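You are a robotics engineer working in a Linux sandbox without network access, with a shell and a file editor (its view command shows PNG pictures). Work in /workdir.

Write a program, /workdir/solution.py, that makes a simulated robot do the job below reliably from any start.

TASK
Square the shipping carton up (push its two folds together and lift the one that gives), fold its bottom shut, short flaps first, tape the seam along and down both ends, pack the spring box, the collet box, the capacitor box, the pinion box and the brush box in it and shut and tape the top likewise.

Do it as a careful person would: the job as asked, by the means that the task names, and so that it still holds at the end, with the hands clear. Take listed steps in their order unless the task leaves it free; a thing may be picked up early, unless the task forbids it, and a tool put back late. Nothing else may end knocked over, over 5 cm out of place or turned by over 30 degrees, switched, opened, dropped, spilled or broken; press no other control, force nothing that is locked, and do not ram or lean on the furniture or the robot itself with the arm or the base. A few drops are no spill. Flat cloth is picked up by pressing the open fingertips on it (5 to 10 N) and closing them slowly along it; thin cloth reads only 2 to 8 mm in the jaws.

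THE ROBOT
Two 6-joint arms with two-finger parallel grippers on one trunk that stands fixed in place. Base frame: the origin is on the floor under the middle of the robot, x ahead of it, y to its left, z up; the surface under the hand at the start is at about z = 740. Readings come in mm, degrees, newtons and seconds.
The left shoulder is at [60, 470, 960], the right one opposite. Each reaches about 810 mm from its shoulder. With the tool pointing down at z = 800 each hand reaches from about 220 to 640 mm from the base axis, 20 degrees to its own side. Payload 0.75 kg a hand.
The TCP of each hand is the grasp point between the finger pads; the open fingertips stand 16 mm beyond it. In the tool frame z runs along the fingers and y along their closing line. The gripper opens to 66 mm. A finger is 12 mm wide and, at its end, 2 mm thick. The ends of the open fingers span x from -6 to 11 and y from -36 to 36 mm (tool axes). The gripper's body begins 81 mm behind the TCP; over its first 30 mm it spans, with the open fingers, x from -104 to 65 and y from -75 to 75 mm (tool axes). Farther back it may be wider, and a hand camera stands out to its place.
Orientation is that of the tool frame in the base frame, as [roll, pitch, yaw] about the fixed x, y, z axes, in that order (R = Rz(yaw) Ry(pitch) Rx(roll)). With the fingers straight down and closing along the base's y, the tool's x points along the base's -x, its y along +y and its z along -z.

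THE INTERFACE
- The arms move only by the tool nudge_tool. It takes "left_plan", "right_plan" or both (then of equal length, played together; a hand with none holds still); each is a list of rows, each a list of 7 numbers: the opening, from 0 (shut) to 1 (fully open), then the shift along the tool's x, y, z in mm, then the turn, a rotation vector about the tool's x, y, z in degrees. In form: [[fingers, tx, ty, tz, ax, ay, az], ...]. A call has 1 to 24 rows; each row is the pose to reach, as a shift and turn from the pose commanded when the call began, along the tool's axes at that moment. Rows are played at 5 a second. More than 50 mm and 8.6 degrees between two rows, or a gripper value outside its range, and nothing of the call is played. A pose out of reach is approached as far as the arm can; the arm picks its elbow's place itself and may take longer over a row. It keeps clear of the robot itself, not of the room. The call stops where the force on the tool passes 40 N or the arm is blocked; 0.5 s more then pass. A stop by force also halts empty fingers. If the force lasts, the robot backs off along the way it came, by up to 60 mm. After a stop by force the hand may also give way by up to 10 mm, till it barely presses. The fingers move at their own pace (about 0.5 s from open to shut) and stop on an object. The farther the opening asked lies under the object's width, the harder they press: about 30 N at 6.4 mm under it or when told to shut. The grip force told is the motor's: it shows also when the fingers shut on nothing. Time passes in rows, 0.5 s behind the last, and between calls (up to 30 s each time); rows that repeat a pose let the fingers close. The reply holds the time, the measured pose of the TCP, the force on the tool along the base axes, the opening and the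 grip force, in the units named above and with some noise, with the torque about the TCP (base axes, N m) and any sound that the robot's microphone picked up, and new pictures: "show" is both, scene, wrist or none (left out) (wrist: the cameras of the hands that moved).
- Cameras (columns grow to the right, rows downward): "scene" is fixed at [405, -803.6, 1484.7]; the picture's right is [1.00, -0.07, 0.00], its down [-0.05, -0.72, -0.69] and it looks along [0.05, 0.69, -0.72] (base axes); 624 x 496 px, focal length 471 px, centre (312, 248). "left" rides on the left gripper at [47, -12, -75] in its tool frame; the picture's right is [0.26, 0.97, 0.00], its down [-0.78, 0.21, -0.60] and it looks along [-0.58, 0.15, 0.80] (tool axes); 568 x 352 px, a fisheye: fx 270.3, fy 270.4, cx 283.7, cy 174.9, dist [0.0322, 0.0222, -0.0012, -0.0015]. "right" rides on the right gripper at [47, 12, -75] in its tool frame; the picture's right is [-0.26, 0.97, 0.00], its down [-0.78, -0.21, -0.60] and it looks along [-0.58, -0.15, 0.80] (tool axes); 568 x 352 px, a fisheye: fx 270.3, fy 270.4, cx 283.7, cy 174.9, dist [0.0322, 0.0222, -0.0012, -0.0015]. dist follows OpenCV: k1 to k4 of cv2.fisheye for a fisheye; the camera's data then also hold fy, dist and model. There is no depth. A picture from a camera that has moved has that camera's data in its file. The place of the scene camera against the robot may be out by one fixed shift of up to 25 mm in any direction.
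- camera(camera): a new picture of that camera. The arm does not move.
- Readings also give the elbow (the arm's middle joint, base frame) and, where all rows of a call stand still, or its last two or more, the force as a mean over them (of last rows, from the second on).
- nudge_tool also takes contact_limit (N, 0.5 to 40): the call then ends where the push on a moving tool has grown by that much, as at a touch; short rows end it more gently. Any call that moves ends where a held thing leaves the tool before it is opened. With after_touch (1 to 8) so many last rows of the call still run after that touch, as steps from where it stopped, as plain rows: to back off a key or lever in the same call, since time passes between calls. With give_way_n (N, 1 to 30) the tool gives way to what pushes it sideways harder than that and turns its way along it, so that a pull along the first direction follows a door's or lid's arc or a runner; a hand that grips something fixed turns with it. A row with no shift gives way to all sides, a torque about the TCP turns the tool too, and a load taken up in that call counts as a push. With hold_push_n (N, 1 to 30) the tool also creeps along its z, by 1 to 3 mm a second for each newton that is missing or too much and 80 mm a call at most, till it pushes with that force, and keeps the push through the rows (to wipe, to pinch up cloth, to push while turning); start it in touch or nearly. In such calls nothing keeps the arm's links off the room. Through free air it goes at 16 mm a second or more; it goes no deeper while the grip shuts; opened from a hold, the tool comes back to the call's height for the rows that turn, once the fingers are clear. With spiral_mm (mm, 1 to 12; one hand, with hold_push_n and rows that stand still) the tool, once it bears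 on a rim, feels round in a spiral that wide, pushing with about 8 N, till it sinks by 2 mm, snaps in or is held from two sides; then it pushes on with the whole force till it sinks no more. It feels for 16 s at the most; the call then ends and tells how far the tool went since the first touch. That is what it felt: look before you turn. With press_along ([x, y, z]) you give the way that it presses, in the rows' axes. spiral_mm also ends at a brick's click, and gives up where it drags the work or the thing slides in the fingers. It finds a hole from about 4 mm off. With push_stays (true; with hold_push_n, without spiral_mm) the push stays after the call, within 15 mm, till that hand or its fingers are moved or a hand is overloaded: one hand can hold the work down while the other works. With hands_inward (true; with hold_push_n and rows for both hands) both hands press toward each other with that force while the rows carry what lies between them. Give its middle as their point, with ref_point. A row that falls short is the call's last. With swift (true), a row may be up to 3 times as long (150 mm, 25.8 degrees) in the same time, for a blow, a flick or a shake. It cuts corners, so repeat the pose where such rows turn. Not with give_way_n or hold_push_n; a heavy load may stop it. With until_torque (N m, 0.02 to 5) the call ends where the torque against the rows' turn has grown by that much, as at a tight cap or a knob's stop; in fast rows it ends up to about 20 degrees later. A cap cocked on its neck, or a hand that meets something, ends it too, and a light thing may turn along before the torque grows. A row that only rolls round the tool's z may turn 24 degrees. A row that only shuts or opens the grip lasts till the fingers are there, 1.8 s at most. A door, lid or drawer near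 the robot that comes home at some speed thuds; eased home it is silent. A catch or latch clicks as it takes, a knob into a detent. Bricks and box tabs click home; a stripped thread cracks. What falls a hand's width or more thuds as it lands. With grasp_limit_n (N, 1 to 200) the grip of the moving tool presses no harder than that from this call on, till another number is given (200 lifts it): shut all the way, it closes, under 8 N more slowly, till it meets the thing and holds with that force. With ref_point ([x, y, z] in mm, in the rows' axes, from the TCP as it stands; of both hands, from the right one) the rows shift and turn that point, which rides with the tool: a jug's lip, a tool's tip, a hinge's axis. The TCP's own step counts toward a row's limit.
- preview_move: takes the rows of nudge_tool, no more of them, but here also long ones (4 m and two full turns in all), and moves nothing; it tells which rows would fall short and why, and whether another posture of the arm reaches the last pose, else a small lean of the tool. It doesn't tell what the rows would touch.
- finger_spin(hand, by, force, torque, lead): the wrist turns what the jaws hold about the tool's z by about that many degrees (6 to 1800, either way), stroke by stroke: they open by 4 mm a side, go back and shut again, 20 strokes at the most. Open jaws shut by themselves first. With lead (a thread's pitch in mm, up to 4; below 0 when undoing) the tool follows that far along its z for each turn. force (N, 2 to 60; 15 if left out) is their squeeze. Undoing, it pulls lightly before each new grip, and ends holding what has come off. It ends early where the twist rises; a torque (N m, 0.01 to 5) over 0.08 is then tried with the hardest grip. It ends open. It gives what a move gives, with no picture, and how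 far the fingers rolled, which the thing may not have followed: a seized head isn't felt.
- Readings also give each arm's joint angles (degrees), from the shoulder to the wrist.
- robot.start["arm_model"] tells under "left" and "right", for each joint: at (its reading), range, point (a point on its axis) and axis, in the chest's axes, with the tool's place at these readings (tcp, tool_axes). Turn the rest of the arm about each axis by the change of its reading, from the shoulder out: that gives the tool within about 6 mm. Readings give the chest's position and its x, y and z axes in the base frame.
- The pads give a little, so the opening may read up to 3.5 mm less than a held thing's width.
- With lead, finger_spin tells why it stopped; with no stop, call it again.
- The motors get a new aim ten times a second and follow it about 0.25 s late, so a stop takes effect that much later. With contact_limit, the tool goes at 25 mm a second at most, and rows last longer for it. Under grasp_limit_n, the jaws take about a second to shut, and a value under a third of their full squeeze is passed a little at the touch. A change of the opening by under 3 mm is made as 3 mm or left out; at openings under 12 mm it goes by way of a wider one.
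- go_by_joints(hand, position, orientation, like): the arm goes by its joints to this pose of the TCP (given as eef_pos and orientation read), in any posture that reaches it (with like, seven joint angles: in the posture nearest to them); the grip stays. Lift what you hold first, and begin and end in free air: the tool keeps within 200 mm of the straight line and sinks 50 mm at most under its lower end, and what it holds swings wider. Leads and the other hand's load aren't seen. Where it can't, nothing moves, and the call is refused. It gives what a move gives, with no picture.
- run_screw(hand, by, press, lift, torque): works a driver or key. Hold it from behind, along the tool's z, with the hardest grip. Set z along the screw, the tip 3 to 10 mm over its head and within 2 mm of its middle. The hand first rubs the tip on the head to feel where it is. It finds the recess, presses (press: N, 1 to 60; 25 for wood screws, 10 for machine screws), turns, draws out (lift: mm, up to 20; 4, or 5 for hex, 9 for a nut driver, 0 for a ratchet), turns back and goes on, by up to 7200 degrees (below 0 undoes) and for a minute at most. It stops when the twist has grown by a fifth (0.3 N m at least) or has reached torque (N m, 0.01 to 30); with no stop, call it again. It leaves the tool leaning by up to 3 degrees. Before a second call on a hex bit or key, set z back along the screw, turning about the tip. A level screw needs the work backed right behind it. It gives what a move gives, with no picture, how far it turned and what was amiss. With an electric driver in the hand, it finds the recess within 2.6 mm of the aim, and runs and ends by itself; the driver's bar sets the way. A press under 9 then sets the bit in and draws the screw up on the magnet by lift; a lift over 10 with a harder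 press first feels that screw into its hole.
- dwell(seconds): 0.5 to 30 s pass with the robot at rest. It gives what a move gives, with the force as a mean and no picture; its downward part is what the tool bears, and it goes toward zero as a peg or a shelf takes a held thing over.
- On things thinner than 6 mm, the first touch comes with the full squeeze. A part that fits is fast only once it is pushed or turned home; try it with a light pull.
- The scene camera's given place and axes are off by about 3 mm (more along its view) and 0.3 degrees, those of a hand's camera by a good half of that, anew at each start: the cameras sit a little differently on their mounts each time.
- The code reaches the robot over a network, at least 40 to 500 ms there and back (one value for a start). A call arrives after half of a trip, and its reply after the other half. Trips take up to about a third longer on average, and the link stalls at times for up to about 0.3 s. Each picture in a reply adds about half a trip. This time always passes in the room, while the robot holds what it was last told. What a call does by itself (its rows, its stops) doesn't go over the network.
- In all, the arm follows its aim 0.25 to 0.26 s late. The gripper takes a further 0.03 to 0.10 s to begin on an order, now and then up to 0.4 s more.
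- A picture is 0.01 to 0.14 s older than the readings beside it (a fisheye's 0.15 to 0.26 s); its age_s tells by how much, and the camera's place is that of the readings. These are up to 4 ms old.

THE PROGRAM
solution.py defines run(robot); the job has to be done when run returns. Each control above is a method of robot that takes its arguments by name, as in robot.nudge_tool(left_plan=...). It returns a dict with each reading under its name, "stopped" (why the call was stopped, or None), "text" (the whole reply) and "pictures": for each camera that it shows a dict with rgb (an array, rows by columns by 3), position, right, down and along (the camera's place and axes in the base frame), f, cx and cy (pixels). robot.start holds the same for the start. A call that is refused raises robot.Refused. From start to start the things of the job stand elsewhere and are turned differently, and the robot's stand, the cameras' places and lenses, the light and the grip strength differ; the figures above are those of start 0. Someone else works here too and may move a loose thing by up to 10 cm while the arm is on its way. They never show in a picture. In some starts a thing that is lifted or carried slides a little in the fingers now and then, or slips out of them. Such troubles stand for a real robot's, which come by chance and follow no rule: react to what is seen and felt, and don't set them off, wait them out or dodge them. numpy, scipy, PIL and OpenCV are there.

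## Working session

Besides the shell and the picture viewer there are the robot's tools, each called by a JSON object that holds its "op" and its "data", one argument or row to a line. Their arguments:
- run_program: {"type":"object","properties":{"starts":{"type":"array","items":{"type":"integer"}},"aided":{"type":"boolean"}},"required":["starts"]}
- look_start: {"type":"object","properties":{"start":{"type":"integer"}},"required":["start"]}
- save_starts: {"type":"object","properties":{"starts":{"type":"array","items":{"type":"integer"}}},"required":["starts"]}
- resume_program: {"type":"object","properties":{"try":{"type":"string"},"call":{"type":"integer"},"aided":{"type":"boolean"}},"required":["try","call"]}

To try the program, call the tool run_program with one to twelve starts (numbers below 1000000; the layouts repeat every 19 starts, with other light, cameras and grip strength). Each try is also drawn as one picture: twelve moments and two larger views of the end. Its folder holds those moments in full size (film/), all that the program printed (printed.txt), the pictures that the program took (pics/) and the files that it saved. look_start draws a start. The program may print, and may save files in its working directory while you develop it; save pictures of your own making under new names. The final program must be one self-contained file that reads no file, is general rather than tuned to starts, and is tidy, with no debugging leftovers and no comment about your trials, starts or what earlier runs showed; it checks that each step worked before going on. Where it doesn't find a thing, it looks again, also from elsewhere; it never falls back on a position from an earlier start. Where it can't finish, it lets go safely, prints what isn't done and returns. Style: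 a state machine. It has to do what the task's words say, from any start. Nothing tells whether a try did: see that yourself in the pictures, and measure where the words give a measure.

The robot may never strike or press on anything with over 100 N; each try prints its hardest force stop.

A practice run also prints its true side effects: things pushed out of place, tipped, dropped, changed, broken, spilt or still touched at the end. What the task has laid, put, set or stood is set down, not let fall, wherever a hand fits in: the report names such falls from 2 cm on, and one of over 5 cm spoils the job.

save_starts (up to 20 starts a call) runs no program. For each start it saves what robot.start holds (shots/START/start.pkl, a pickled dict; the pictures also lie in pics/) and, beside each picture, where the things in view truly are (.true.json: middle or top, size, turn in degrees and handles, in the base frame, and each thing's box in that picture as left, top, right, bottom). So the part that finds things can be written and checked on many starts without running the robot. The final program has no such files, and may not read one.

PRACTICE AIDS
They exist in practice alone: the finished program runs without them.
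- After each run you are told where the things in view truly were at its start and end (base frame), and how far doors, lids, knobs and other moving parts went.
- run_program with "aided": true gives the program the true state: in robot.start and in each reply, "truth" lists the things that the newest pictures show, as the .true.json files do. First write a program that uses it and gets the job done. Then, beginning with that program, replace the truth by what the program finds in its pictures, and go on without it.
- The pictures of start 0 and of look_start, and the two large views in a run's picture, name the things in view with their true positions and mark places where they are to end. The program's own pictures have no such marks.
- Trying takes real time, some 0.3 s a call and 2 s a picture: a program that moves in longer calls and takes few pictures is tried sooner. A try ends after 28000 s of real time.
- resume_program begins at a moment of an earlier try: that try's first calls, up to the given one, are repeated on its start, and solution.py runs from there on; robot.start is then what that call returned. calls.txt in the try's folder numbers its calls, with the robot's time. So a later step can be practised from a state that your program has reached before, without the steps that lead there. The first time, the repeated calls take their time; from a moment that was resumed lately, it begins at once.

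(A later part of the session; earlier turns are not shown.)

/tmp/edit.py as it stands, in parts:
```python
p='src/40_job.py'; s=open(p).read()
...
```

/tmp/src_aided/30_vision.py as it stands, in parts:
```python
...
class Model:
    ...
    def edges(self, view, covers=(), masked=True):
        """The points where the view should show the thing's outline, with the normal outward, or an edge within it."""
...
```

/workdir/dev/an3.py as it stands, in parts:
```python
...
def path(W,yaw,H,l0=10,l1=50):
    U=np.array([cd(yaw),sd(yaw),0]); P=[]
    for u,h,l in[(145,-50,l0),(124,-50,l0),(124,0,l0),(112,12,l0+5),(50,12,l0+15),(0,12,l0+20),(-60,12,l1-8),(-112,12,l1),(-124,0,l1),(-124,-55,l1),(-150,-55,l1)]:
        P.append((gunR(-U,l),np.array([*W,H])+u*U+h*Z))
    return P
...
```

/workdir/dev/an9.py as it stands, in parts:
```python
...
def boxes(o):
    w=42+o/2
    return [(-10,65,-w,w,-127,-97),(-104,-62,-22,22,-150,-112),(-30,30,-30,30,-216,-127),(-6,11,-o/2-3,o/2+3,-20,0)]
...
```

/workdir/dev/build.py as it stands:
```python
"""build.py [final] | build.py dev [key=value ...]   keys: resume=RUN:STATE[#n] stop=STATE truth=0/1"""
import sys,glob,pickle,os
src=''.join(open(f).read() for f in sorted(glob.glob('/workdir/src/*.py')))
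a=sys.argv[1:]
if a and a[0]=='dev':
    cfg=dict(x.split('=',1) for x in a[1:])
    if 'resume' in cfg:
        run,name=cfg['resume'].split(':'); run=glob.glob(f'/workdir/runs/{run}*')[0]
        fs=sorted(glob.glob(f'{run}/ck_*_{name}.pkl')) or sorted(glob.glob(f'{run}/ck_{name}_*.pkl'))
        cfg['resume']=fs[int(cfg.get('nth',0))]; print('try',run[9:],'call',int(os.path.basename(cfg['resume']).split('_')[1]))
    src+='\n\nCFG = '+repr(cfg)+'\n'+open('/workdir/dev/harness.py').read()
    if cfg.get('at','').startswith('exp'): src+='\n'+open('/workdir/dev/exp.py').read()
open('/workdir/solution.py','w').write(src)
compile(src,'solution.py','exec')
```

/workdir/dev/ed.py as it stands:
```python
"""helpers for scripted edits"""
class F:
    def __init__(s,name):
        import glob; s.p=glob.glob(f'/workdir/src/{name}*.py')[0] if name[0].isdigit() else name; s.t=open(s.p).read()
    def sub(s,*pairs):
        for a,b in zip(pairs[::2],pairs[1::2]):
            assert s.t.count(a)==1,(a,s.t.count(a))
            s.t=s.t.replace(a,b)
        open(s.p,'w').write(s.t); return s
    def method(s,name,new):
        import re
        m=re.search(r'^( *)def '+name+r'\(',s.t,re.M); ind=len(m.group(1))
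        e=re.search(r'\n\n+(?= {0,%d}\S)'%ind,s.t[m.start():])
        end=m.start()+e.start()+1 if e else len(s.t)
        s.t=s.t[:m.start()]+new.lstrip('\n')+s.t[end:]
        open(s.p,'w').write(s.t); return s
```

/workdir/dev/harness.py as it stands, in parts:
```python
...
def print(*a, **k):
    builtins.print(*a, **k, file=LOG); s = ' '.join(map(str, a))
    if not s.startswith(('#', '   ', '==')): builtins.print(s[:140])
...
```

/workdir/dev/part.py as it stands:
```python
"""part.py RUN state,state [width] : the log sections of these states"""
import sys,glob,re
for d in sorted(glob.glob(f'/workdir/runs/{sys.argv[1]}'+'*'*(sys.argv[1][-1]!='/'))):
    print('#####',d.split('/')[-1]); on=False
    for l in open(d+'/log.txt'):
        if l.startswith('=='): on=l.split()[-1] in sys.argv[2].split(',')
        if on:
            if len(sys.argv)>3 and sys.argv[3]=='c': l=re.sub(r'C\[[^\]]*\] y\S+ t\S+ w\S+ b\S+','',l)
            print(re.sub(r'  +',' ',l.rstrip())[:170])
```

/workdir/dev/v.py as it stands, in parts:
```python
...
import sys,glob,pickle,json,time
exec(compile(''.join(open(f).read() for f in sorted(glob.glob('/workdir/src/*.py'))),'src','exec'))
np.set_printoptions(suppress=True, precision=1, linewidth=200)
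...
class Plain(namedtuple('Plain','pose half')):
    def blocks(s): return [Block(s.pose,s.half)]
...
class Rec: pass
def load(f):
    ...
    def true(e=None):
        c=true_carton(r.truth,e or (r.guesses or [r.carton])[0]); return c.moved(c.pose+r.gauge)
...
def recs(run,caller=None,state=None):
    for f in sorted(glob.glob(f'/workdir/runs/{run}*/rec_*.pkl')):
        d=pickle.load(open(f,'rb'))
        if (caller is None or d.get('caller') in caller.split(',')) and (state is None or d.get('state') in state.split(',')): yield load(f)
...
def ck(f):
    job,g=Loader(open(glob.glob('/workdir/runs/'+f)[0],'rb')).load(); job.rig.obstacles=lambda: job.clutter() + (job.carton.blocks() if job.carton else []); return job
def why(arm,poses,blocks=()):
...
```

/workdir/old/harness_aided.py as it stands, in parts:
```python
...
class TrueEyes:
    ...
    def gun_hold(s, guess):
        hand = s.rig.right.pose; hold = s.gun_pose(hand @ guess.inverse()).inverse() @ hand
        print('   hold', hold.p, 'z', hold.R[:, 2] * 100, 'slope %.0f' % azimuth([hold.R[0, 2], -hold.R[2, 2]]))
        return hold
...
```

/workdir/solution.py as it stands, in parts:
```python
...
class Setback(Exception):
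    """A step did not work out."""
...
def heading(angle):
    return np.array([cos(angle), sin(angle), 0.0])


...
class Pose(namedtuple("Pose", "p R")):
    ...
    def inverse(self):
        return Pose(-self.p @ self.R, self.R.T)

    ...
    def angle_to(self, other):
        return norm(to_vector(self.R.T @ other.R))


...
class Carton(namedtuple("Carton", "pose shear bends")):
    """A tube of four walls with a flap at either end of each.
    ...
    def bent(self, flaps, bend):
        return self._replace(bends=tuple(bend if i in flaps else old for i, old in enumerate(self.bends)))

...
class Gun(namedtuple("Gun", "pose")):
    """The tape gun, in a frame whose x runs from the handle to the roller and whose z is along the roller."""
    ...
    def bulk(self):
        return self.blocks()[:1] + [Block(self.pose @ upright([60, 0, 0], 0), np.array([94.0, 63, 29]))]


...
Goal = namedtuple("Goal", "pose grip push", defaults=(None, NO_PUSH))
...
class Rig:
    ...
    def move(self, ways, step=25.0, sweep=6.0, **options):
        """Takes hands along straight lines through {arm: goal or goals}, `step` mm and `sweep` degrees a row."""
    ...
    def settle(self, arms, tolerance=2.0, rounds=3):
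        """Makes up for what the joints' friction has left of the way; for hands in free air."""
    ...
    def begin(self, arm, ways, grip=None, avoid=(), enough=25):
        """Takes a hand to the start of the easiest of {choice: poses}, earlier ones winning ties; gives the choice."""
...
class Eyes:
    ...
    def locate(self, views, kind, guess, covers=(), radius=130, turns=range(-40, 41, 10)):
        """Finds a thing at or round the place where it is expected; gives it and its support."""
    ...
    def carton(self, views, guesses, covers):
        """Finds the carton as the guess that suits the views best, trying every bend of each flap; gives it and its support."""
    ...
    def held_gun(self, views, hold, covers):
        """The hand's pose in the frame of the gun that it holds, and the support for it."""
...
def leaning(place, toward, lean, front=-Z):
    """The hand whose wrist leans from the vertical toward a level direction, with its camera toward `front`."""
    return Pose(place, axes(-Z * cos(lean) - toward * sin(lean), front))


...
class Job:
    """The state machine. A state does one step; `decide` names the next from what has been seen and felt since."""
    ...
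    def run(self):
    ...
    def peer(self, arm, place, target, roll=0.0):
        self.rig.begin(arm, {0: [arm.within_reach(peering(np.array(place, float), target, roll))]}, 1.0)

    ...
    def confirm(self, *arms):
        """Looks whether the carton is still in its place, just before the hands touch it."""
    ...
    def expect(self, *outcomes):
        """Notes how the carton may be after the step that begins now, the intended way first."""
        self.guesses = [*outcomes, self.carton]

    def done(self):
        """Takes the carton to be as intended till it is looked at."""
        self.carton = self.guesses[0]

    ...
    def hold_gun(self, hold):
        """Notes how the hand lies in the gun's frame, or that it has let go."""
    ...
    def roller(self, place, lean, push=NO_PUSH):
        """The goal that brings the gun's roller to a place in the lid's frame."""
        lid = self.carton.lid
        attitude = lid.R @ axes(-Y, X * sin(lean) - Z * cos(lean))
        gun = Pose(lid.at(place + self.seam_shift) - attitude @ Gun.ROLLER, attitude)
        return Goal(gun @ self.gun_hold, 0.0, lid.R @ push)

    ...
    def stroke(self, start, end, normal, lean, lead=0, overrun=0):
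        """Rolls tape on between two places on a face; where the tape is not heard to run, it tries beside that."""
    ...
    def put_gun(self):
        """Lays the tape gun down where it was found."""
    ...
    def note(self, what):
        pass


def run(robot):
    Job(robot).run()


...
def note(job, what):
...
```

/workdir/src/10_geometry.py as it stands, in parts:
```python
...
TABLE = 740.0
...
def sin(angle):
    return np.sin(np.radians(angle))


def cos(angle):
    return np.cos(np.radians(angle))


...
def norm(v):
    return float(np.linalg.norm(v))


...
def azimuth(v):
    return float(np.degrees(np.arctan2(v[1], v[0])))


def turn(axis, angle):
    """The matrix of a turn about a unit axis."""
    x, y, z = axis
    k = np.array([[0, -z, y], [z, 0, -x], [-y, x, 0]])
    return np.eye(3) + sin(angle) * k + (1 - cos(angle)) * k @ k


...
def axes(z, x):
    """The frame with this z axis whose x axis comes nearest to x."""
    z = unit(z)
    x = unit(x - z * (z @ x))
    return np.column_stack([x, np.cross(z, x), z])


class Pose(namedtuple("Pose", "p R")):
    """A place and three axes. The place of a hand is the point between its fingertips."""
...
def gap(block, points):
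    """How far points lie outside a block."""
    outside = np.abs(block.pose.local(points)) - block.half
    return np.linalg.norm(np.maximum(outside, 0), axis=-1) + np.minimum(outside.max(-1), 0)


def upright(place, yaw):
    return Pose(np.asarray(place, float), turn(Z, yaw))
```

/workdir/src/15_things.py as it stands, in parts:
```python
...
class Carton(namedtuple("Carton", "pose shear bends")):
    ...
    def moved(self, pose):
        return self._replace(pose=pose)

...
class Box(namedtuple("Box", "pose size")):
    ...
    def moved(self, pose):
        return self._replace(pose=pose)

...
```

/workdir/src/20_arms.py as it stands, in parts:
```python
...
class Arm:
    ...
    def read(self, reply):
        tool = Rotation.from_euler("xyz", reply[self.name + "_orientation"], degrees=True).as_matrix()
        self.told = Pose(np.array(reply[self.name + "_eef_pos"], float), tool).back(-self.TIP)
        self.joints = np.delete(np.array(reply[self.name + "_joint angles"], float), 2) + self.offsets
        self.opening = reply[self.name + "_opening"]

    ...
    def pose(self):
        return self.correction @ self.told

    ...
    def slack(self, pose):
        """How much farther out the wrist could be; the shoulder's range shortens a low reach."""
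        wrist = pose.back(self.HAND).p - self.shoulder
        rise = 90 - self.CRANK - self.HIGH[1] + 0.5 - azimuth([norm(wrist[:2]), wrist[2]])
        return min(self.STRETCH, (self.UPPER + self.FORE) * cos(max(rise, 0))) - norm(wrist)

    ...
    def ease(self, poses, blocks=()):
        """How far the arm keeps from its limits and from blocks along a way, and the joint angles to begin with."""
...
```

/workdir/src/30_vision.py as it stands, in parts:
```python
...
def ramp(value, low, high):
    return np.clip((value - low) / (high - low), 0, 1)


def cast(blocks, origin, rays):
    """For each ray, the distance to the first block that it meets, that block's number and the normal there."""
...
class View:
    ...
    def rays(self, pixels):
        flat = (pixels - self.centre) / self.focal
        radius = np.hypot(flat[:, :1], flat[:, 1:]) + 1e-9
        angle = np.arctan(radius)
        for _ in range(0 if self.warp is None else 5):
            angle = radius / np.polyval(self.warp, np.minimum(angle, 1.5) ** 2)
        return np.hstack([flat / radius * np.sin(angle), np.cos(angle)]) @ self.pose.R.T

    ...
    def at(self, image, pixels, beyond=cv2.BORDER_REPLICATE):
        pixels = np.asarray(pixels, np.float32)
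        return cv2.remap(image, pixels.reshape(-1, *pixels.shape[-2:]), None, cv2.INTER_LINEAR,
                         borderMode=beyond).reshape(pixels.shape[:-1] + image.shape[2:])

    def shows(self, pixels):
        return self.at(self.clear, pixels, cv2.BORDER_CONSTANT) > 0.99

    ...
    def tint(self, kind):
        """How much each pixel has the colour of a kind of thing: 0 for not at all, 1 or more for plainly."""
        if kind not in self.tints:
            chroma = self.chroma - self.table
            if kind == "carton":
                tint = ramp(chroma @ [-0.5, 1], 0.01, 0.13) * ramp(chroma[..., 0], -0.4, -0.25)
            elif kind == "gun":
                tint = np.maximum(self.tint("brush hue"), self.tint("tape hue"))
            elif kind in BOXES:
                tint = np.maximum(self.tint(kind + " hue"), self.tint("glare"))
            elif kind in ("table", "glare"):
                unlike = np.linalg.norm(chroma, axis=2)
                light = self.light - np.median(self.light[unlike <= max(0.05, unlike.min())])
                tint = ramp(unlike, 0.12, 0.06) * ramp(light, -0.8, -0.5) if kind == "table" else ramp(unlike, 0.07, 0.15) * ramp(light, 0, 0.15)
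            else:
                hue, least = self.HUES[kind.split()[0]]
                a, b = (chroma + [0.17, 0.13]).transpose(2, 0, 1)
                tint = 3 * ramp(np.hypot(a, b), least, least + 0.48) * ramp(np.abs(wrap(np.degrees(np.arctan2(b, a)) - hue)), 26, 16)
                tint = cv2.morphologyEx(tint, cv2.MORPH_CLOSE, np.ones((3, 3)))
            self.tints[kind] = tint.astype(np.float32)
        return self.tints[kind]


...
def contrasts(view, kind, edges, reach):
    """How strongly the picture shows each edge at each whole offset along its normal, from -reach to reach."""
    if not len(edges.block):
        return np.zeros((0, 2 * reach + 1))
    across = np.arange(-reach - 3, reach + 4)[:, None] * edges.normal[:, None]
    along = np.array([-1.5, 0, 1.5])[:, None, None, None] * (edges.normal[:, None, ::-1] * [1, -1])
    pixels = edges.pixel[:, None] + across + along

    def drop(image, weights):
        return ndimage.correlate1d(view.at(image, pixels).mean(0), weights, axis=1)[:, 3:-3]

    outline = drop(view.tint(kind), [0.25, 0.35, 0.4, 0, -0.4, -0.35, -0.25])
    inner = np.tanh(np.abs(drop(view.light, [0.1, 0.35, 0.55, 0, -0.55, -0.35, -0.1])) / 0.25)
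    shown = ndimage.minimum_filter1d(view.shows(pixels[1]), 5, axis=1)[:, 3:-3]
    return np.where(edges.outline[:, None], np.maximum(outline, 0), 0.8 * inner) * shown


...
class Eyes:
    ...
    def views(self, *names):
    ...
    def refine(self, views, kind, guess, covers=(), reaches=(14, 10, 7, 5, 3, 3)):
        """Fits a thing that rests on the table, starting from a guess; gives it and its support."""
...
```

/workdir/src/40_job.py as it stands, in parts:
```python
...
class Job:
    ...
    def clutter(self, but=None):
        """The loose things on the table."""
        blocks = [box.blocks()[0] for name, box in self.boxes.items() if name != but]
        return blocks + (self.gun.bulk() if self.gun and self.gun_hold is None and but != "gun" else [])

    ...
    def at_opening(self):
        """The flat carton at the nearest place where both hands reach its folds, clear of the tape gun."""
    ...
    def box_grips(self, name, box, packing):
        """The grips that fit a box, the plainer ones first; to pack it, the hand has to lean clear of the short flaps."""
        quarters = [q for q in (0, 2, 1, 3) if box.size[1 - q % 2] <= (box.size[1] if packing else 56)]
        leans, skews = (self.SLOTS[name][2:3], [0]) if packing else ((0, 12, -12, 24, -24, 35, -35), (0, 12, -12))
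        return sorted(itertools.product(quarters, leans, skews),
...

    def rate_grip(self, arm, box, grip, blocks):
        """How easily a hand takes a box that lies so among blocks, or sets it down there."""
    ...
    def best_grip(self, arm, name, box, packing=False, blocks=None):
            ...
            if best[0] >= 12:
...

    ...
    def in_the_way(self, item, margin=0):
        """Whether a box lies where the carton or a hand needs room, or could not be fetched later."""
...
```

View /tmp/m.png

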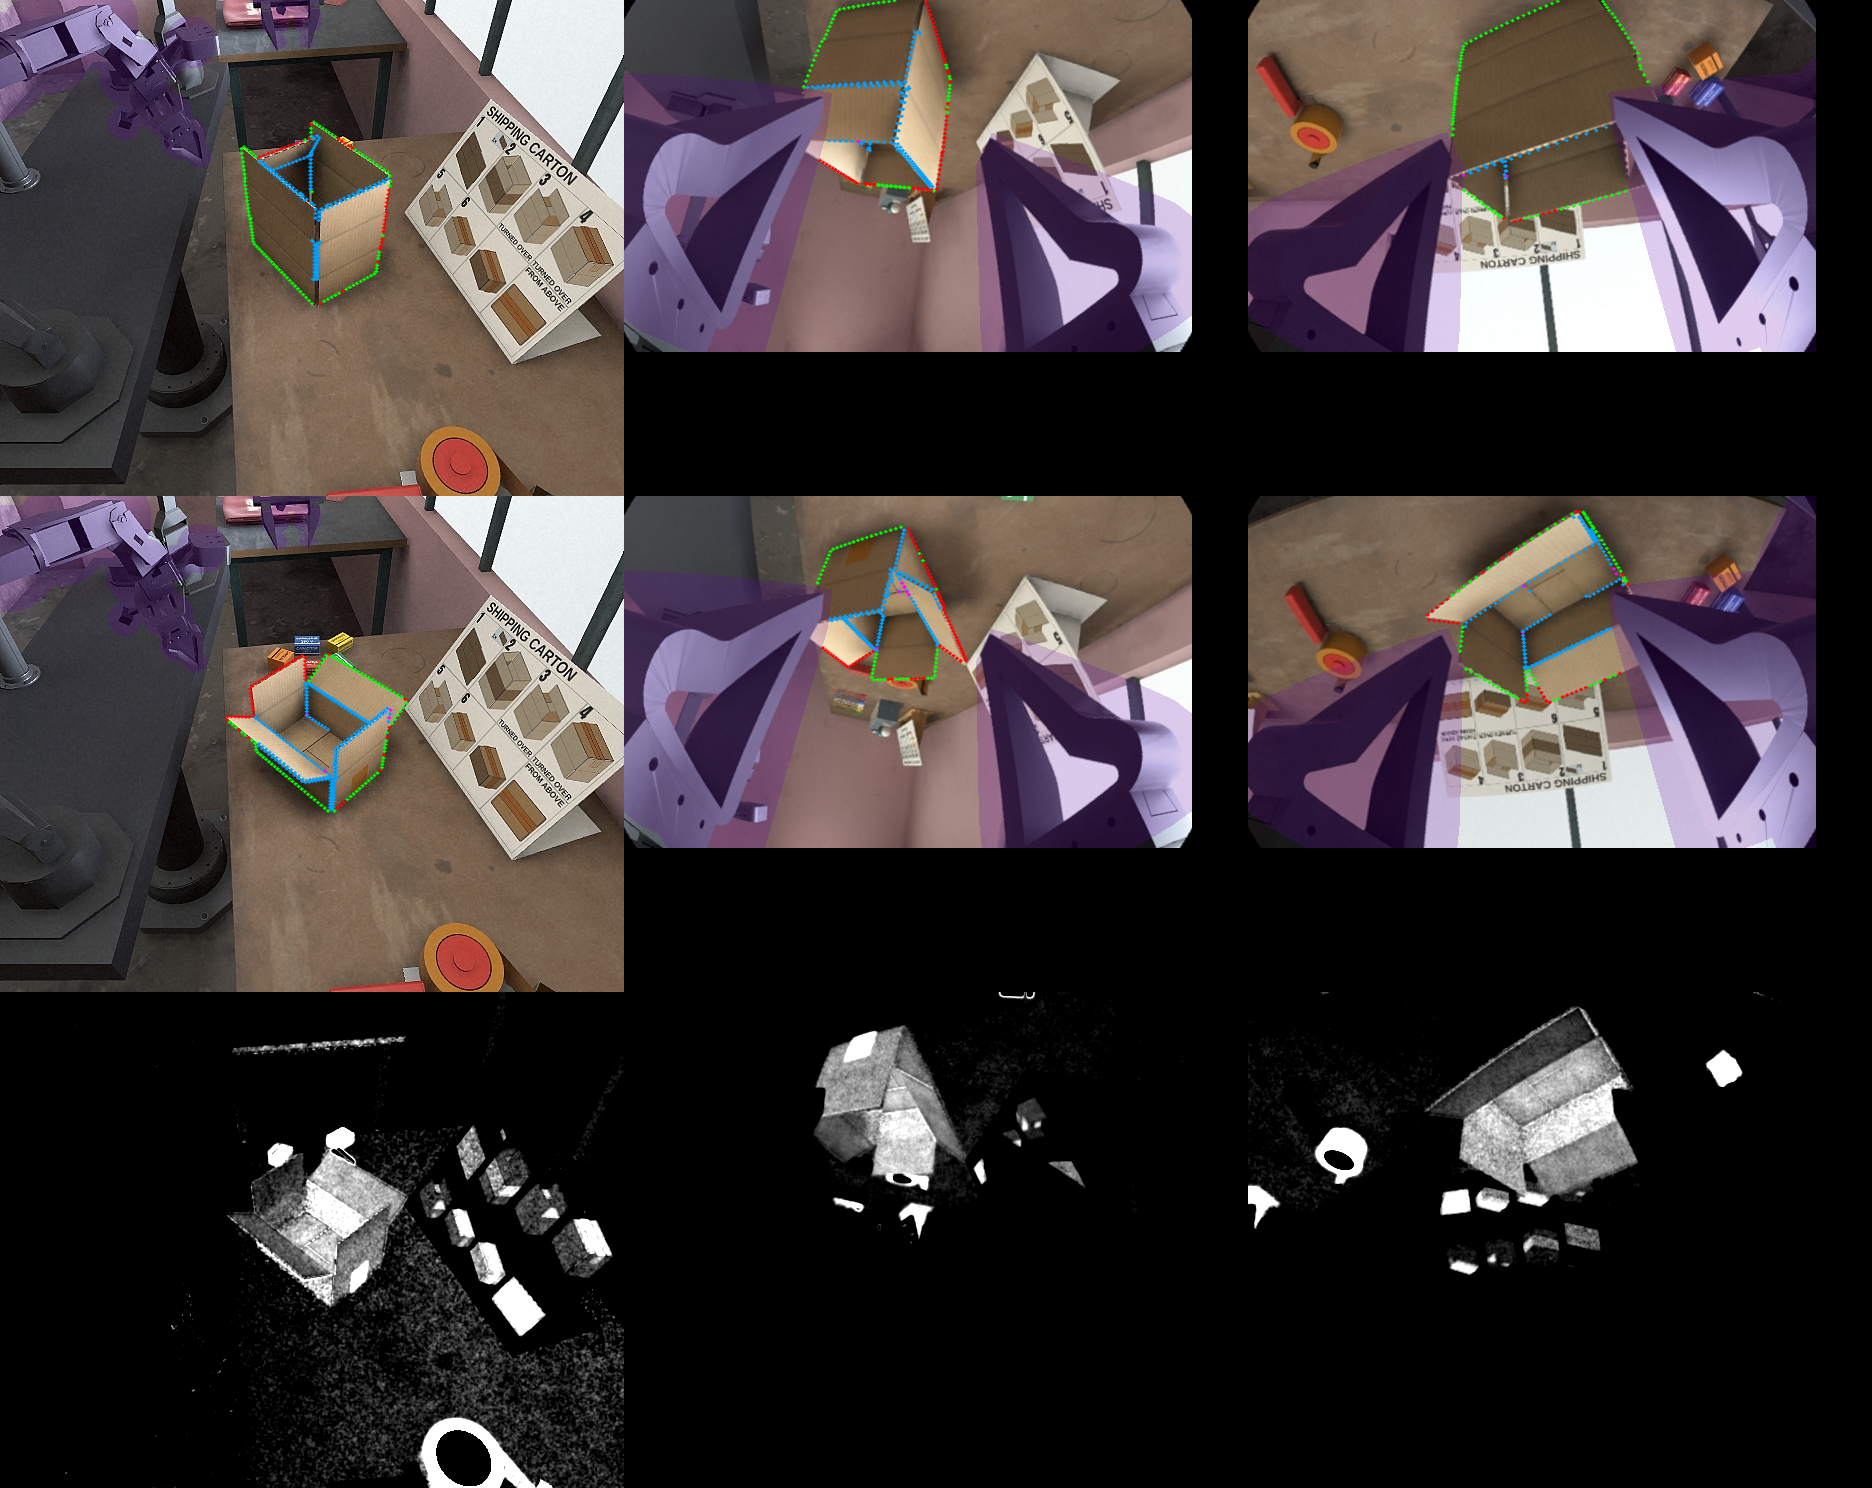

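```bash
cd /workdir; cat > /tmp/b.py <<'E'
exec(open('/workdir/dev/v.py').read())
np.set_printoptions(precision=2)
def stats(r):
    c=r.true()
    for v in r.views:
        px=np.mgrid[0:v.size[0]:3,0:v.size[1]:3].reshape(2,-1).T.astype(float); rays=v.rays(px)
        d,b,n=cast(c.blocks(),v.pose.p,rays); ok=v.shows(px[None])[0]
        L=v.at(v.light,px[None])[0]; C=v.at(v.chroma,px[None])[0]-v.table
        tp=v.pose.p+rays*((TABLE-v.pose.p[2])/rays[:,2])[:,None]; tb=ok&(d>1e5)&(rays[:,2]<0)&(np.abs(tp[:,0]-440)<140)&(np.abs(tp[:,1]+200)<350)
        L0=np.median(L[tb]); out=f'{r.name} {v.name} table L{L0:.2f} sd{L[tb].std():.2f}:'
        for k in np.unique(b[d<1e5]):
            m=ok&(d<1e5)&(b==k)
            if m.sum()>40 and np.median(L[m])-L0>0.2: out+=f' [{np.median(L[m])-L0:.2f} {np.median(C[m],0)} y{np.median(C[m]@[-0.5,1]):.2f}]'
        print(out)
for run in('101_start19','101_start24','101_start16','099_start2','099_start7'):
    R=[r for r in recs(run+'/..//'+run,'inspect')] if 0 else [load(f) for f in sorted(glob.glob(f'/workdir/runs/{run}/rec_*.pkl')) if pickle.load(open(f,'rb'))['caller']=='inspect']
    stats([r for r in R if r.guesses[0].has_bottom and r.guesses[0].bends[1]<-30][0])
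r=R=load('/workdir/runs/101_start19/rec_0588.pkl'); v=r.views[0]
for p in((540,190),(500,200),(560,50),(450,60),(420,560-496)): print(p,v.light[p[1],p[0]],v.chroma[p[1],p[0]]-v.table,v.rgb[p[1],p[0]])
E
python /tmp/b.py
```

```text
Traceback (most recent call last):
  File "/tmp/b.py", line 17, in <module>
    stats([r for r in R if r.guesses[0].has_bottom and r.guesses[0].bends[1]<-30][0])
    ~~~~~^^^^^^^^^^^^^^^^^^^^^^^^^^^^^^^^^^^^^^^^^^^^^^^^^^^^^^^^^^^^^^^^^^^^^^^^^^^^
  File "/tmp/b.py", line 7, in stats
    d,b,n=cast(c.blocks(),v.pose.p,rays); ok=v.shows(px[None])[0]
                                             ~~~~~~~^^^^^^^^^^
  File "src", line 716, in shows
  File "src", line 712, in at
cv2.error: OpenCV(4.12.0) /io/opencv/modules/imgproc/src/imgwarp.cpp:1713: error: (-215:Assertion failed) dst.cols < SHRT_MAX && dst.rows < SHRT_MAX && src.cols < SHRT_MAX && src.rows < SHRT_MAX in function 'remap'
```

```bash
cd /workdir; sed -i 's/0:v.size\[0\]:3,0:v.size\[1\]:3/0:v.size[0]:4,0:v.size[1]:4/; s/m.sum()>40/m.sum()>25/' /tmp/b.py; python /tmp/b.py | cut -c1-260
```

```text
101_start19:588 scene table L4.76 sd0.20: [0.30 [-0.02  0.05] y0.06] [0.30 [-0.03  0.08] y0.10] [0.44 [-0.05  0.  ] y0.03] [0.51 [-0.05  0.02] y0.05]
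101_start19:588 left table L4.75 sd0.21: [0.40 [-0.01  0.06] y0.07] [0.59 [-0.04  0.03] y0.05]
101_start19:588 right table L4.68 sd0.22: [0.34 [-0.02  0.07] y0.08] [0.54 [-0.05  0.01] y0.04]
101_start24:446 scene table L4.77 sd0.27: [0.31 [-0.02  0.08] y0.09] [0.49 [-0.01  0.08] y0.08] [0.22 [-0.03  0.08] y0.09]
101_start24:446 left table L4.96 sd0.17: [0.36 [-0.05  0.07] y0.09]
101_start24:446 right table L4.84 sd0.32: [0.36 [-0.    0.09] y0.09] [0.50 [-0.03  0.09] y0.10] [0.24 [-0.01  0.09] y0.09]
101_start16:465 scene table L5.01 sd0.28: [0.28 [-0.01  0.09] y0.10] [0.35 [-0.05  0.09] y0.11] [0.35 [-0.04  0.06] y0.08] [0.44 [-0.14  0.05] y0.12] [0.49 [-0.19 -0.  ] y0.07]
101_start16:465 left table L5.08 sd0.14: [0.38 [-0.1   0.03] y0.08] [0.47 [-0.17 -0.11] y-0.03]
101_start16:465 right table L5.03 sd0.30: [0.33 [-0.03  0.07] y0.09] [0.50 [-0.18 -0.04] y0.05]
099_start2:629 scene table L4.81 sd0.33: [0.31 [-0.02  0.1 ] y0.11] [0.43 [-0.03  0.04] y0.06]
099_start2:629 left table L4.73 sd0.21: [0.34 [-0.02  0.09] y0.10] [0.48 [-0.03  0.04] y0.06]
099_start2:629 right table L4.90 sd0.29: [0.35 [-0.01  0.09] y0.10] [0.46 [-0.03  0.05] y0.07]
099_start7:636 scene table L4.83 sd0.31: [0.22 [0.02 0.1 ] y0.09] [0.54 [-0.05  0.08] y0.10]
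099_start7:636 left table L5.02 sd0.13: [0.22 [0.01 0.13] y0.13] [0.43 [-0.12  0.05] y0.11]
099_start7:636 right table L5.03 sd0.34: [0.49 [-0.11  0.05] y0.10]
(540, 190) 5.275641 [-0.14 -0.1 ] [234 226 213]
(500, 200) 4.551008 [-0.01  0.11] [115  98  73]
(560, 50) 5.519453 [-0.2  -0.17] [232 240 240]
(450, 60) 4.765314 [ 0.03 -0.16] [122  98  97]
(420, 64) 4.793877 [ 0.04 -0.16] [126  99  98]
```

```bash
cd /workdir; cat > /tmp/b.py <<'E'
exec(open('/workdir/dev/v.py').read())
np.set_printoptions(precision=2)
import random,inspect
random.seed(1)
fs=[]
for f in sorted(glob.glob('/workdir/runs/099_*/rec_*.pkl')+glob.glob('/workdir/runs/101_*/rec_*.pkl')):
    d=pickle.load(open(f,'rb'))
    if d['caller'] in('inspect','confirm') and any('carton' in k for k in d['truth']): fs.append(f)
print(len(fs)); pickle.dump(fs,open('/tmp/fs.pkl','wb'))
fs=random.sample(fs,130)+[f for f in fs if 'start19' in f][8::4]
src=''.join(open(f).read() for f in sorted(glob.glob('/workdir/src/*.py')))
A='''tint = ramp(chroma @ [-0.5, 1], 0.01, 0.13) *'''
B='''tint = ramp(chroma @ [-0.5, 1] + 0.15 * np.maximum(self.light - np.median(self.light[np.linalg.norm(chroma, axis=2) < 0.06]) - 0.2, 0), 0.01, 0.13) *'''
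C0='''    inner = np.tanh('''
C1='''    if kind == "carton": outline = np.maximum(outline, 0.7 * ramp(drop(view.light, [0.25, 0.35, 0.4, 0, -0.4, -0.35, -0.25]), 0.1, 0.45))
    inner = np.tanh('''
V={}
for name,s in dict(A=src,B=src.replace(A,B),C=src.replace(C0,C1),D=src.replace(A,B).replace(C0,C1)).items():
    g={}; exec(s,g); V[name]=g
res={n:[] for n in V}
for f in fs:
    r=load(f)
    try: c=r.true()
    except Exception: continue
    for n,g in V.items():
        for v in r.views: v.__class__=g['View']; v.tints={}
        e=g['Eyes'].__new__(g['Eyes'])
        t,s=e.refine(r.views,'carton',c,r.covers,(7,5,3,3)); false=0
        for sh in([60,20,0],[-20,-60,0]):
            w,sw=e.refine(r.views,'carton',c.moved(c.pose+sh),r.covers,(14,7,3))
            if norm(w.pose.p-c.pose.p)>20: false=max(false,sw)
        res[n].append((s,false,norm(t.pose.p-c.pose.p),np.abs(np.subtract(t.bends,c.bends)).max()))
for n,x in res.items():
    x=np.array(x); print(n,'true',np.percentile(x[:,0],[0,3,10,50]),'false',np.percentile(x[:,1],[50,90,97,100]),'err',np.percentile(x[:,2],[50,90,100]),'bend',np.percentile(x[:,3],[50,90,100]))
E
time python /tmp/b.py | cut -c1-260
```

```text
794
A true [0.47 0.52 0.62 0.9 ] false [0.19 0.3  0.39 0.56] err [2.04 3.92 6.67] bend [ 2.32  5.59 19.62]
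B true [0.7  0.73 0.8  0.9 ] false [0.2  0.3  0.35 0.57] err [1.89 4.02 6.71] bend [ 2.03  5.72 17.58]
C true [0.8  0.85 0.88 0.94] false [0.26 0.37 0.48 0.67] err [2.01 4.24 6.77] bend [ 2.    4.86 18.52]
D true [0.82 0.84 0.88 0.95] false [0.26 0.35 0.5  0.67] err [1.98 4.3  6.85] bend [ 1.86  5.13 17.85]
real	2m23.016s
user	2m22.492s
sys	0m0.544s
```

```bash
cd /workdir; cat > /tmp/e.py <<'E'
import sys; sys.path.insert(0,'/workdir/dev')
from ed import F
F('30').sub('''    outline = drop(view.tint(kind), [0.25, 0.35, 0.4, 0, -0.4, -0.35, -0.25])
''','''    step = [0.25, 0.35, 0.4, 0, -0.4, -0.35, -0.25]
    outline = np.maximum(drop(view.tint(kind), step), 0.7 * ramp(drop(view.light, step), 0.1, 0.45) if kind == "carton" else 0)
''','np.where(edges.outline[:, None], np.maximum(outline, 0), 0.8 * inner)','np.where(edges.outline[:, None], outline, 0.8 * inner)',
'''    """How strongly the picture shows each edge at each whole offset along its normal, from -reach to reach."""''',
'''    """How strongly the picture shows each edge at each whole offset along its normal; brightly lit card has little colour."""''')
E
python /tmp/e.py; python dev/part.py 101_start33/ pack c | cut -c1-130 | head -40;  python dev/part.py 101_start4/ seek,clear c | cut -c1-130 | head -32
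```

```text
##### 
== #415 t=1103 r=774 pack
 locate pin 0.88 d[-1 -1 0] y0
#425 ('picked', 'pinion', (0, 0, 0)) l[ 0 0 -2]o50
#430 ('down', 'pinion') l[-1 2 -2]o50 box[-208 103 -32] y-44 t1
 locate pin 0.88 d[-2 -1 0] y0
== #436 t=1162 r=805 pack
 locate pin 0.88 d[-2 0 0] y0
#445 ('picked', 'pinion', (0, 0, 0)) l[-1 1 -1]o50
#449 ('down', 'pinion') l[-2 2 -1]o50 box[-208 104 -32] y-43 t0
 locate pin 0.88 d[-2 0 0] y-0
== #455 t=1207 r=831 pack
 locate pin 0.88 d[-2 0 0] y-0
#463 ('picked', 'pinion', (0, 0, 0)) l[0 0 0]o50
#467 ('down', 'pinion') l[-1 2 0]o50 box[-208 103 -32] y-42 t0
 locate pin 0.88 d[-2 0 0] y-0
== #473 t=1251 r=858 pack
 locate pin 0.88 d[-2 0 0] y-1
#481 ('picked', 'pinion', (0, 0, 0)) l[-3 2 -3]o50
#485 ('down', 'pinion') l[-1 2 -2]o50 box[-206 105 -31] y-43 t0
 locate pin 0.88 d[-3 0 0] y-0
== #491 t=1295 r=882 pack
 locate pin 0.88 d[-2 0 0] y-1
#500 ('picked', 'pinion', (0, 0, 0)) l[-1 0 0]o50
#504 ('down', 'pinion') l[-1 3 0]o50 box[-209 104 -32] y-42 t0
 locate pin 0.88 d[-2 0 0] y-0
== #510 t=1341 r=905 pack
 locate pin 0.88 d[-2 0 0] y-0
#518 ('picked', 'pinion', (0, 0, 0)) l[-1 0 0]o50
#522 ('down', 'pinion') l[-1 2 1]o50 box[-208 104 -32] y-43 t0
 locate pin 0.88 d[-2 0 0] y0
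== #528 t=1385 r=930 pack
 locate pin 0.88 d[-2 0 0] y-0
#536 ('picked', 'pinion', (0, 0, 0)) l[ 0 1 -2]o50
#540 ('down', 'pinion') l[-1 2 -1]o50 box[-209 104 -31] y-43 t0
 locate pin 0.88 d[-2 -1 0] y0
== #546 t=1428 r=955 pack
 locate pin 0.88 d[-2 0 0] y0
#554 ('picked', 'pinion', (0, 0, 0)) l[-2 3 -4]o50
#558 ('down', 'pinion') l[-1 3 -3]o50 box[-207 106 -31] y-44 t0
##### 
== #36 t=108 r=66 seek
 find gun 0.93 d[-1 -1 0] y0
 find spr 0.95 d[ 2 -1 0] y1
 find col 0.96 d[2 0 0] y-2
 find cap 0.87 d[1 1 0] y-1
 find pin 0.92 d[1 0 0] y1
 find bru 0.67 d[3 0 0] y0
 free_places 1088 [ 210. -450.] [585. 270.]
== #44 t=126 r=77 clear
 locate col 0.92 d[ 3 -3 0] y-1
#52 ('picked', 'collet', (0, 0, 0)) l[-1 0 0]o41
#56 ('down', 'collet') l[0 1 1]o41 box[-505 8 90] y5 t1
 locate col 0.92 d[ 3 -1 0] y-0
== #62 t=177 r=106 clear
 locate cap 0.92 d[ 0 -1 0] y-1
#70 ('picked', 'capacitor', (0, 0, 0)) l[-1 1 0]o44
#74 ('down', 'capacitor') l[0 1 1]o44 box[-528 10 1] y5 t0
 locate cap 0.92 d[ 3 -2 0] y0
== #80 t=222 r=133 clear
 locate pin 0.90 d[ 1 -1 0] y0
#88 ('picked', 'pinion', (0, 0, 0)) l[-1 1 -3]o49
#92 ('down', 'pinion') l[-3 2 -1]o49 box[-430 12 87] y5 t1
 locate pin 0.90 d[3 0 0] y-0
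== #98 t=268 r=160 clear
clear: a box cannot be moved out of the way
== #100 t=271 r=162 clear
clear: a box cannot be moved out of the way
== #102 t=274 r=164 clear
clear: a box cannot be moved out of the way
== #104 t=276 r=165 clear
clear: a box cannot be moved out of the way
```

```bash
cd /workdir; cat > /tmp/b.py <<'E'
exec(open('/workdir/dev/v.py').read())
self=ck('101_start33/ck_0436_pack*'); c=self.carton; print(c.pose.p,c.yaw,np.round(c.bends[:4]))
for n,b in self.boxes.items(): print(n,b.pose.p,round(azimuth(b.pose.R[:,0])))
box=self.boxes['pinion']; blocks=self.clutter(but='pinion')+c.blocks()
for d in (0,):
  for grip in self.box_grips('pinion',box,True):
    hand=box.pose@box.grip(*grip); print(grip,round(self.rate_grip(self.right,box,grip,blocks),1),why(self.right,[hand+70*Z,hand],blocks))
wish=self.WORK+[-75,215]
for y in range(120,-21,-15):
    print(y,end=': ')
    for x in range(270,451,15):
        p=np.array([x,y,box.pose.p[2]]); free=any(norm(q[:2]-p[:2])<8 for q in self.places) and min(gap(b,p) for b in blocks)>norm(box.size[:2])/2+12
        r=[self.best_grip(self.right,'pinion',box.moved(upright(p,yaw)),True)[0] for yaw in range(0,90,20)] if free else None
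        print('   . ' if r is None else f'{max(r):4.0f} ',end='')
    print()
self=ck('101_start4/ck_0098_clear*'); c=self.carton; print(c.pose.p,c.yaw)
for n,b in self.boxes.items(): print(n,b.pose.p,round(azimuth(b.pose.R[:,0])),self.in_the_way((n,b)),self.best_grip(self.left,n,b),self.best_grip(self.right,n,b))
P=self.places; print(self.at_opening().pose.p)
for y in range(330,0,-15):
    print(y,end=': ')
    for x in range(210,600,15):
        b=self.boxes['spring']; p=np.array([x,y,b.pose.p[2]]); free=any(norm(q[:2]-p[:2])<8 for q in P); blocks=self.clutter(but='spring')+c.blocks()
        print(' ' if not free else 'x' if min(gap(k,p) for k in blocks)<=norm(b.size[:2])/2+12 else 'w' if self.in_the_way(('spring',b.moved(upright(p,0))),10) else 'o',end='')
    print()
E
python /tmp/b.py | cut -c1-200
```

```text
[ 444.9 -160.5  790.5] -46.805919459045555 [  1. -63.  -2. -59.]
spring [306.8 196.7 753. ] 113
collet [306.4 300.6 755. ] 142
capacitor [409.7 157.8 756. ] 98
brush [418.2 257.3 752. ] -1
pinion [373.6  62.3 758. ] -1
(0, 10, 0) -99.0 ease 9 slack -3 room 47 margin 2 lo [  63.   63.   27.   -9.   75. -116.] hi [  63.   66.   34.   -9.   85. -114.]
(2, 10, 0) -99.0 ease -5 slack -45 room 13 margin 2 lo [56. 63. 26.  9. 74. 56.] hi [56. 66. 33.  9. 84. 57.]
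(1, 10, 0) -16.8 ease -17 slack 9 room -8 margin 6 lo [ 58.  58.  36.   5.  68. 147.] hi [ 58.  62.  41.   6.  77. 148.]
(3, 10, 0) -99.0 ease -8 slack -55 room 50 margin 2 lo [ 61.  63.  27.  -5.  74. -29.] hi [ 61.  66.  34.  -5.  84. -28.]
120:    .    .    .    .  -99    .    .    .    .    .    .    .    . 
105:    .    .   12   12   10  -99    .    .    .    .    .    .    . 
90:    .    .   12   12   12   12    .    .    .    .    .    .    . 
75:    .    .   12   12   12   12   12   12    .  -99  -99  -99  -99 
60:    .    .   12   12   12   12   12   12   11   11  -99  -99  -99 
45:    .    .   12   12   12   12   12   12   12    8   -1  -15  -99 
30:    .    .    .   12   12   12   12   12   12    2   -6   -1  -23 
15:    .    .    .   12   12   12   12   12   11    .    .    .    . 
0:    .    .    .   12   12   12   12    8    .    .    .    .    . 
-15:    .    .    .   12   12   12    3    .    .    .    .    .    . 
[ 467.4 -269.7  746.6] -94.89368073490249
spring [535.2  96.7 753. ] 51 True (-99.0, None) (-99.0, None)
brush [328.  174.2 752. ] 65 False (12, (0, 0, 0)) (12, (2, -35, 0))
collet [421.8 240.3 755. ] 0 False (12, (0, 0, 0)) (-99.0, None)
capacitor [511.1 255.1 756. ] 0 False (12, (0, 0, 0)) (-99.0, None)
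pinion [418.4 165.9 758. ] 0 False (12, (0, 0, 0)) (-99.0, None)
[ 455.  -185.   746.6]
330:                           
315:                           
300:                           
285:                           
270:                          x
255:                  xxxxxxxxx
240:           xxxxxxxxxxxxxxxx
225:    ooxxxxxxxxxxxxxxxxxxxxx
210: oooooxxxxxxxxxxxxxxxxxxxxx
195: ooooxxxxxxxxxxxxxxxxxxxxxo
180: ooooxxxxxxxxxxxxxxxooooooo
165: oooxxxxxxxxxxxxxxxxooooooo
150: oooxxxxxxxxxxxxxxxxooooooo
135:  oooxxxxxxxxxxxxxxxooooooo
120:  oooxxxxxxxxxxxxxxxooooooo
105:  oooooxxxxxxxxxxxxwwwwwwoo
90:  oooooooooooowwwwwwwwwwwoo
75:  ooooooooooowwwwwwwwwwwwoo
60:  oooooooooowwwwwwwwwwwwwoo
45:  wwwwwwwwwwwwwwwwwwwwwwwoo
30:   wwwwwwwwwwwwwwwwwwwwwwww
15:   wwwwwwwwwwwwwwwwwwwwwwww
```

```bash
cd /workdir; cat > /tmp/e.py <<'E'
import sys; sys.path.insert(0,'/workdir/dev')
from ed import F
F('15').method('grip','''
    def grip(self, quarter, lean, skew=0, tilt=0):
        """A hand's pose in the box's frame; the wrist leans away from the camera's side. The jaws' squeeze undoes skew and tilt."""
        place = np.array([-min(max(lean - 5, 0), 10) * (quarter % 2 == 0), 0, self.size[2] / 2 - 13])
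        return upright(np.zeros(3), 90 * quarter + skew) @ Pose(place, turn(X, tilt) @ axes(X * sin(lean) - Z * cos(lean), X))
''')
F('40').sub('''        leans, skews = (self.SLOTS[name][2:3], [0]) if packing else ((0, 12, -12, 24, -24, 35, -35), (0, 12, -12))
        return sorted(itertools.product(quarters, leans, skews),
                      key=lambda g: abs(g[1]) + 2 * abs(g[2]) + 3 * box.size[1 - g[0] % 2])
''','''        if packing:
            return [(quarter, self.SLOTS[name][2]) for quarter in quarters]
        grips = [*itertools.product(quarters, (0, 12, -12, 24, -24, 35, -35), (0, 12, -12), [0]),
                 *itertools.product(quarters, (0, 12, -12), [0], (8, -8, 16, -16))]
        return sorted(grips, key=lambda grip: np.abs(grip[1:]) @ [1, 2, 4] + 3 * box.size[1 - grip[0] % 2])
''','''        if arm.slack(hand) < 0:
            return -99.0
''','''        reach = 3 + 0.7 * arm.slack(hand)
        if reach < 0:
            return reach
''','''min(room, arm.ease([hand + 70 * Z, hand], blocks)[0], 12)''','''min(reach, room, arm.ease([hand + 70 * Z, hand], blocks)[0], 12)''',
'best, blocks = (-99.0, None),','best, blocks = (-np.inf, None),')
E
python /tmp/e.py; grep -n "def grip" -A4 src/15_things.py; python /tmp/b.py | cut -c1-200 | sed -n '11,28p'
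```

```text
93:    def grip(self, quarter, lean, skew=0, tilt=0):
94-        """A hand's pose in the box's frame; the wrist leans away from the camera's side. The jaws' squeeze undoes skew and tilt."""
95-        place = np.array([-min(max(lean - 5, 0), 10) * (quarter % 2 == 0), 0, self.size[2] / 2 - 13])
96-        return upright(np.zeros(3), 90 * quarter + skew) @ Pose(place, turn(X, tilt) @ axes(X * sin(lean) - Z * cos(lean), X))
97-
--
115:    def grip(slope):
116-        """The hand's pose in the gun's frame."""
117-        return Pose(np.array([-50.0, -17, -10]), axes(X * cos(slope) - Z * sin(slope), X))
118-
119-    def bulk(self):
120:    .    .    .    .   -3    .    .    .    .    .    .    .    . 
105:    .    .   12   10    5    2    .    .    .    .    .    .    . 
90:    .    .   12   12   12   10    .    .    .    .    .    .    . 
75:    .    .   12   12   12   12   12    8    .   -1   -6  -12  -19 
60:    .    .   12   12   12   12   12   12    9    7   -0   -4  -10 
45:    .    .   12   12   12   12   12   12    8    3   -1   -0   -2 
30:    .    .    .   12   12   12   12   12   12    2   -5   -1   -2 
15:    .    .    .   12   12   12   12   12   11    .    .    .    . 
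0:    .    .    .   12   12   12   12    4    .    .    .    .    . 
-15:    .    .    .   12   12   12    3    .    .    .    .    .    . 
[ 467.4 -269.7  746.6] -94.89368073490249
spring [535.2  96.7 753. ] 51 False (12, (0, 0, 0, -8)) (np.float64(-9.255522051634317), (0, 35, 0, 0))
brush [328.  174.2 752. ] 65 False (12, (0, 0, 0, 0)) (12, (0, 35, 12, 0))
collet [421.8 240.3 755. ] 0 False (12, (0, 0, 0, 0)) (np.float64(-86.10575006538409), (0, 12, 0, 16))
capacitor [511.1 255.1 756. ] 0 False (12, (0, 0, 0, 0)) (np.float64(-120.61232538370393), (0, 35, 12, 0))
pinion [418.4 165.9 758. ] 0 False (12, (0, 0, 0, 0)) (np.float64(-12.440739375186615), (1, 35, -12, 0))
[ 455.  -185.   746.6]
330:                           
```

```bash
cd /workdir; cat > /tmp/e.py <<'E'
import sys; sys.path.insert(0,'/workdir/dev')
from ed import F
f=F('40')
f.method('tape','''
    def hold_lid(self, way, force):
        """Presses the long flaps flat with the left hand."""
        self.rig.move({self.left: way[:-1] + [Goal(way[-1], push=-force * Z)]}, step=9)
        self.note("held")
        if abs(self.left.pose.p[2] - way[-1].p[2] - 5) > 15:
            raise Setback("the flaps do not lie flat under the hand")

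    def tape(self):
        """Rolls one strip up the far end, along the seam and down the near end, while the left hand holds the flaps."""
        rig, left, right, lid = self.rig, self.left, self.right, self.carton.lid
        end, self.seam_shift = Carton.LENGTH / 2 + Carton.BOARD, np.zeros(3)
        way = [self.roller(*goal) for goal in (([end + 40, 0, 75], 8), ([end + 30, 0, -55], 8), ([0, 0, 12], 12),
                                               ([-end, 0, 12], 12), ([-end - 30, 0, -55], 55))]
        rig.begin(right, {0: [goal.pose for goal in way]})
        self.peer(left, (400, 100, 1080), right.pose.at(right.contact / 2))
        hold, share = self.eyes.held_gun(self.eyes.views("scene", "left"), self.gun_hold, self.carton.blocks())
        if share >= self.eyes.FAINT - 0.1:
            self.hold_gun(hold)
        if self.gun_hold.angle_to(Gun.grip(34)) > 16:
            self.put_gun()
            raise Setback("the tape gun has not tipped against the hand")
        press = leaning(lid.at([-65, 0, 0]), lid.R @ heading(150), 45)
        rig.begin(left, {0: [press + 95 * Z, press]}, 1.0)
        self.confirm(left)
        self.expect(self.carton.bent(range(4), 90.0))
        self.fresh_tape = True
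        rig.move({left: press + 60 * Z}, step=12)
        rig.settle([left])
        self.hold_lid([Goal(press + 35 * Z, push=-7 * Z), press], 20)
        shut, share = self.eyes.refine(self.eyes.views("scene", "left", "right")[:1], "carton", self.guesses[0], self.covers())
        if share >= self.eyes.FAINT:
            self.carton = self.carton.moved(shut.pose)
            self.expect(shut)
        self.stroke([end, 0, -49], [end, 0, -18], X, 8, overrun=24)
        rig.move({right: self.roller([end + 25, 0, 32], 10)}, step=12)
        self.stroke([end - 24, 0, 0], [5, 0, 0], Z, 12, lead=8)
        aside = leaning(self.carton.lid.at([-10, 56, 0]), lid.R @ heading(135), 45)
        self.hold_lid([press + 25 * Z, Goal(aside + 25 * Z, 0.0), aside], 20)
        self.stroke([20, 0, 0], [18 - end, 0, 0], Z, 12, overrun=20)
        rig.move({right: self.roller([-end - 38, 0, 32], 55)}, step=12, sweep=4)
        self.stroke([-end, -4, -13], [-end, -4, -36], -X, 55, lead=8, overrun=8)
        self.seam_shift = np.zeros(3)
        rig.move({right: [self.roller([-end - 50, 0, 25], 50), self.roller([-end - 90, 0, 70], 30)]}, step=12)
        self.note("cut")
        rig.move({left: aside + 100 * Z})
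        self.done()
''')
f.sub('''        self.seam_shift = middle * Y
''','''        self.seam_shift[0] = 0
''','''    def park(self, *arms):''','''    def covers(self):
        """What may hide the carton: the loose things, and the tape gun in the hand."""
        return self.clutter() + ([] if self.gun_hold is None else Gun(self.right.pose @ self.gun_hold.inverse()).bulk())

    def park(self, *arms):''','self.eyes.locate(views, "carton", self.carton, self.clutter())','self.eyes.locate(views, "carton", self.carton, self.covers())')
E
python /tmp/e.py; cat > dev/exp.py <<'E'
import inspect as _i, textwrap
def variant(name, *pairs):
    src = open('solution.py').read(); a = src.index(f'    def {name}(self'); b = src.index('\n    def ', a + 10)
    t = textwrap.dedent(src[a:b])
    for x, y in zip(pairs[::2], pairs[1::2]):
        assert x in t, x
        t = t.replace(x, y)
    exec(t, globals()); setattr(Job, name, globals()[name])
def exp(job):
    vs = [(-27, 0), (-21, 0), (-15, 0), (-13, 8)]
    inner = Job.take_gun
    def take_gun(s):
        z, lead = vs.pop(0); print('variant', z, lead)
        variant('tape', '[-end, -4, -13], [-end, -4, -36], -X, 55, lead=8', f'[-end, -4, {z}], [-end, -4, -38], -X, 55, lead={lead}')
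        inner(s)
    Job.take_gun = take_gun
    job.run()
E
python dev/build.py dev resume=101_start11:take_gun at=exp stop=swing
```

```text
try runs/101_start11 call 221
```

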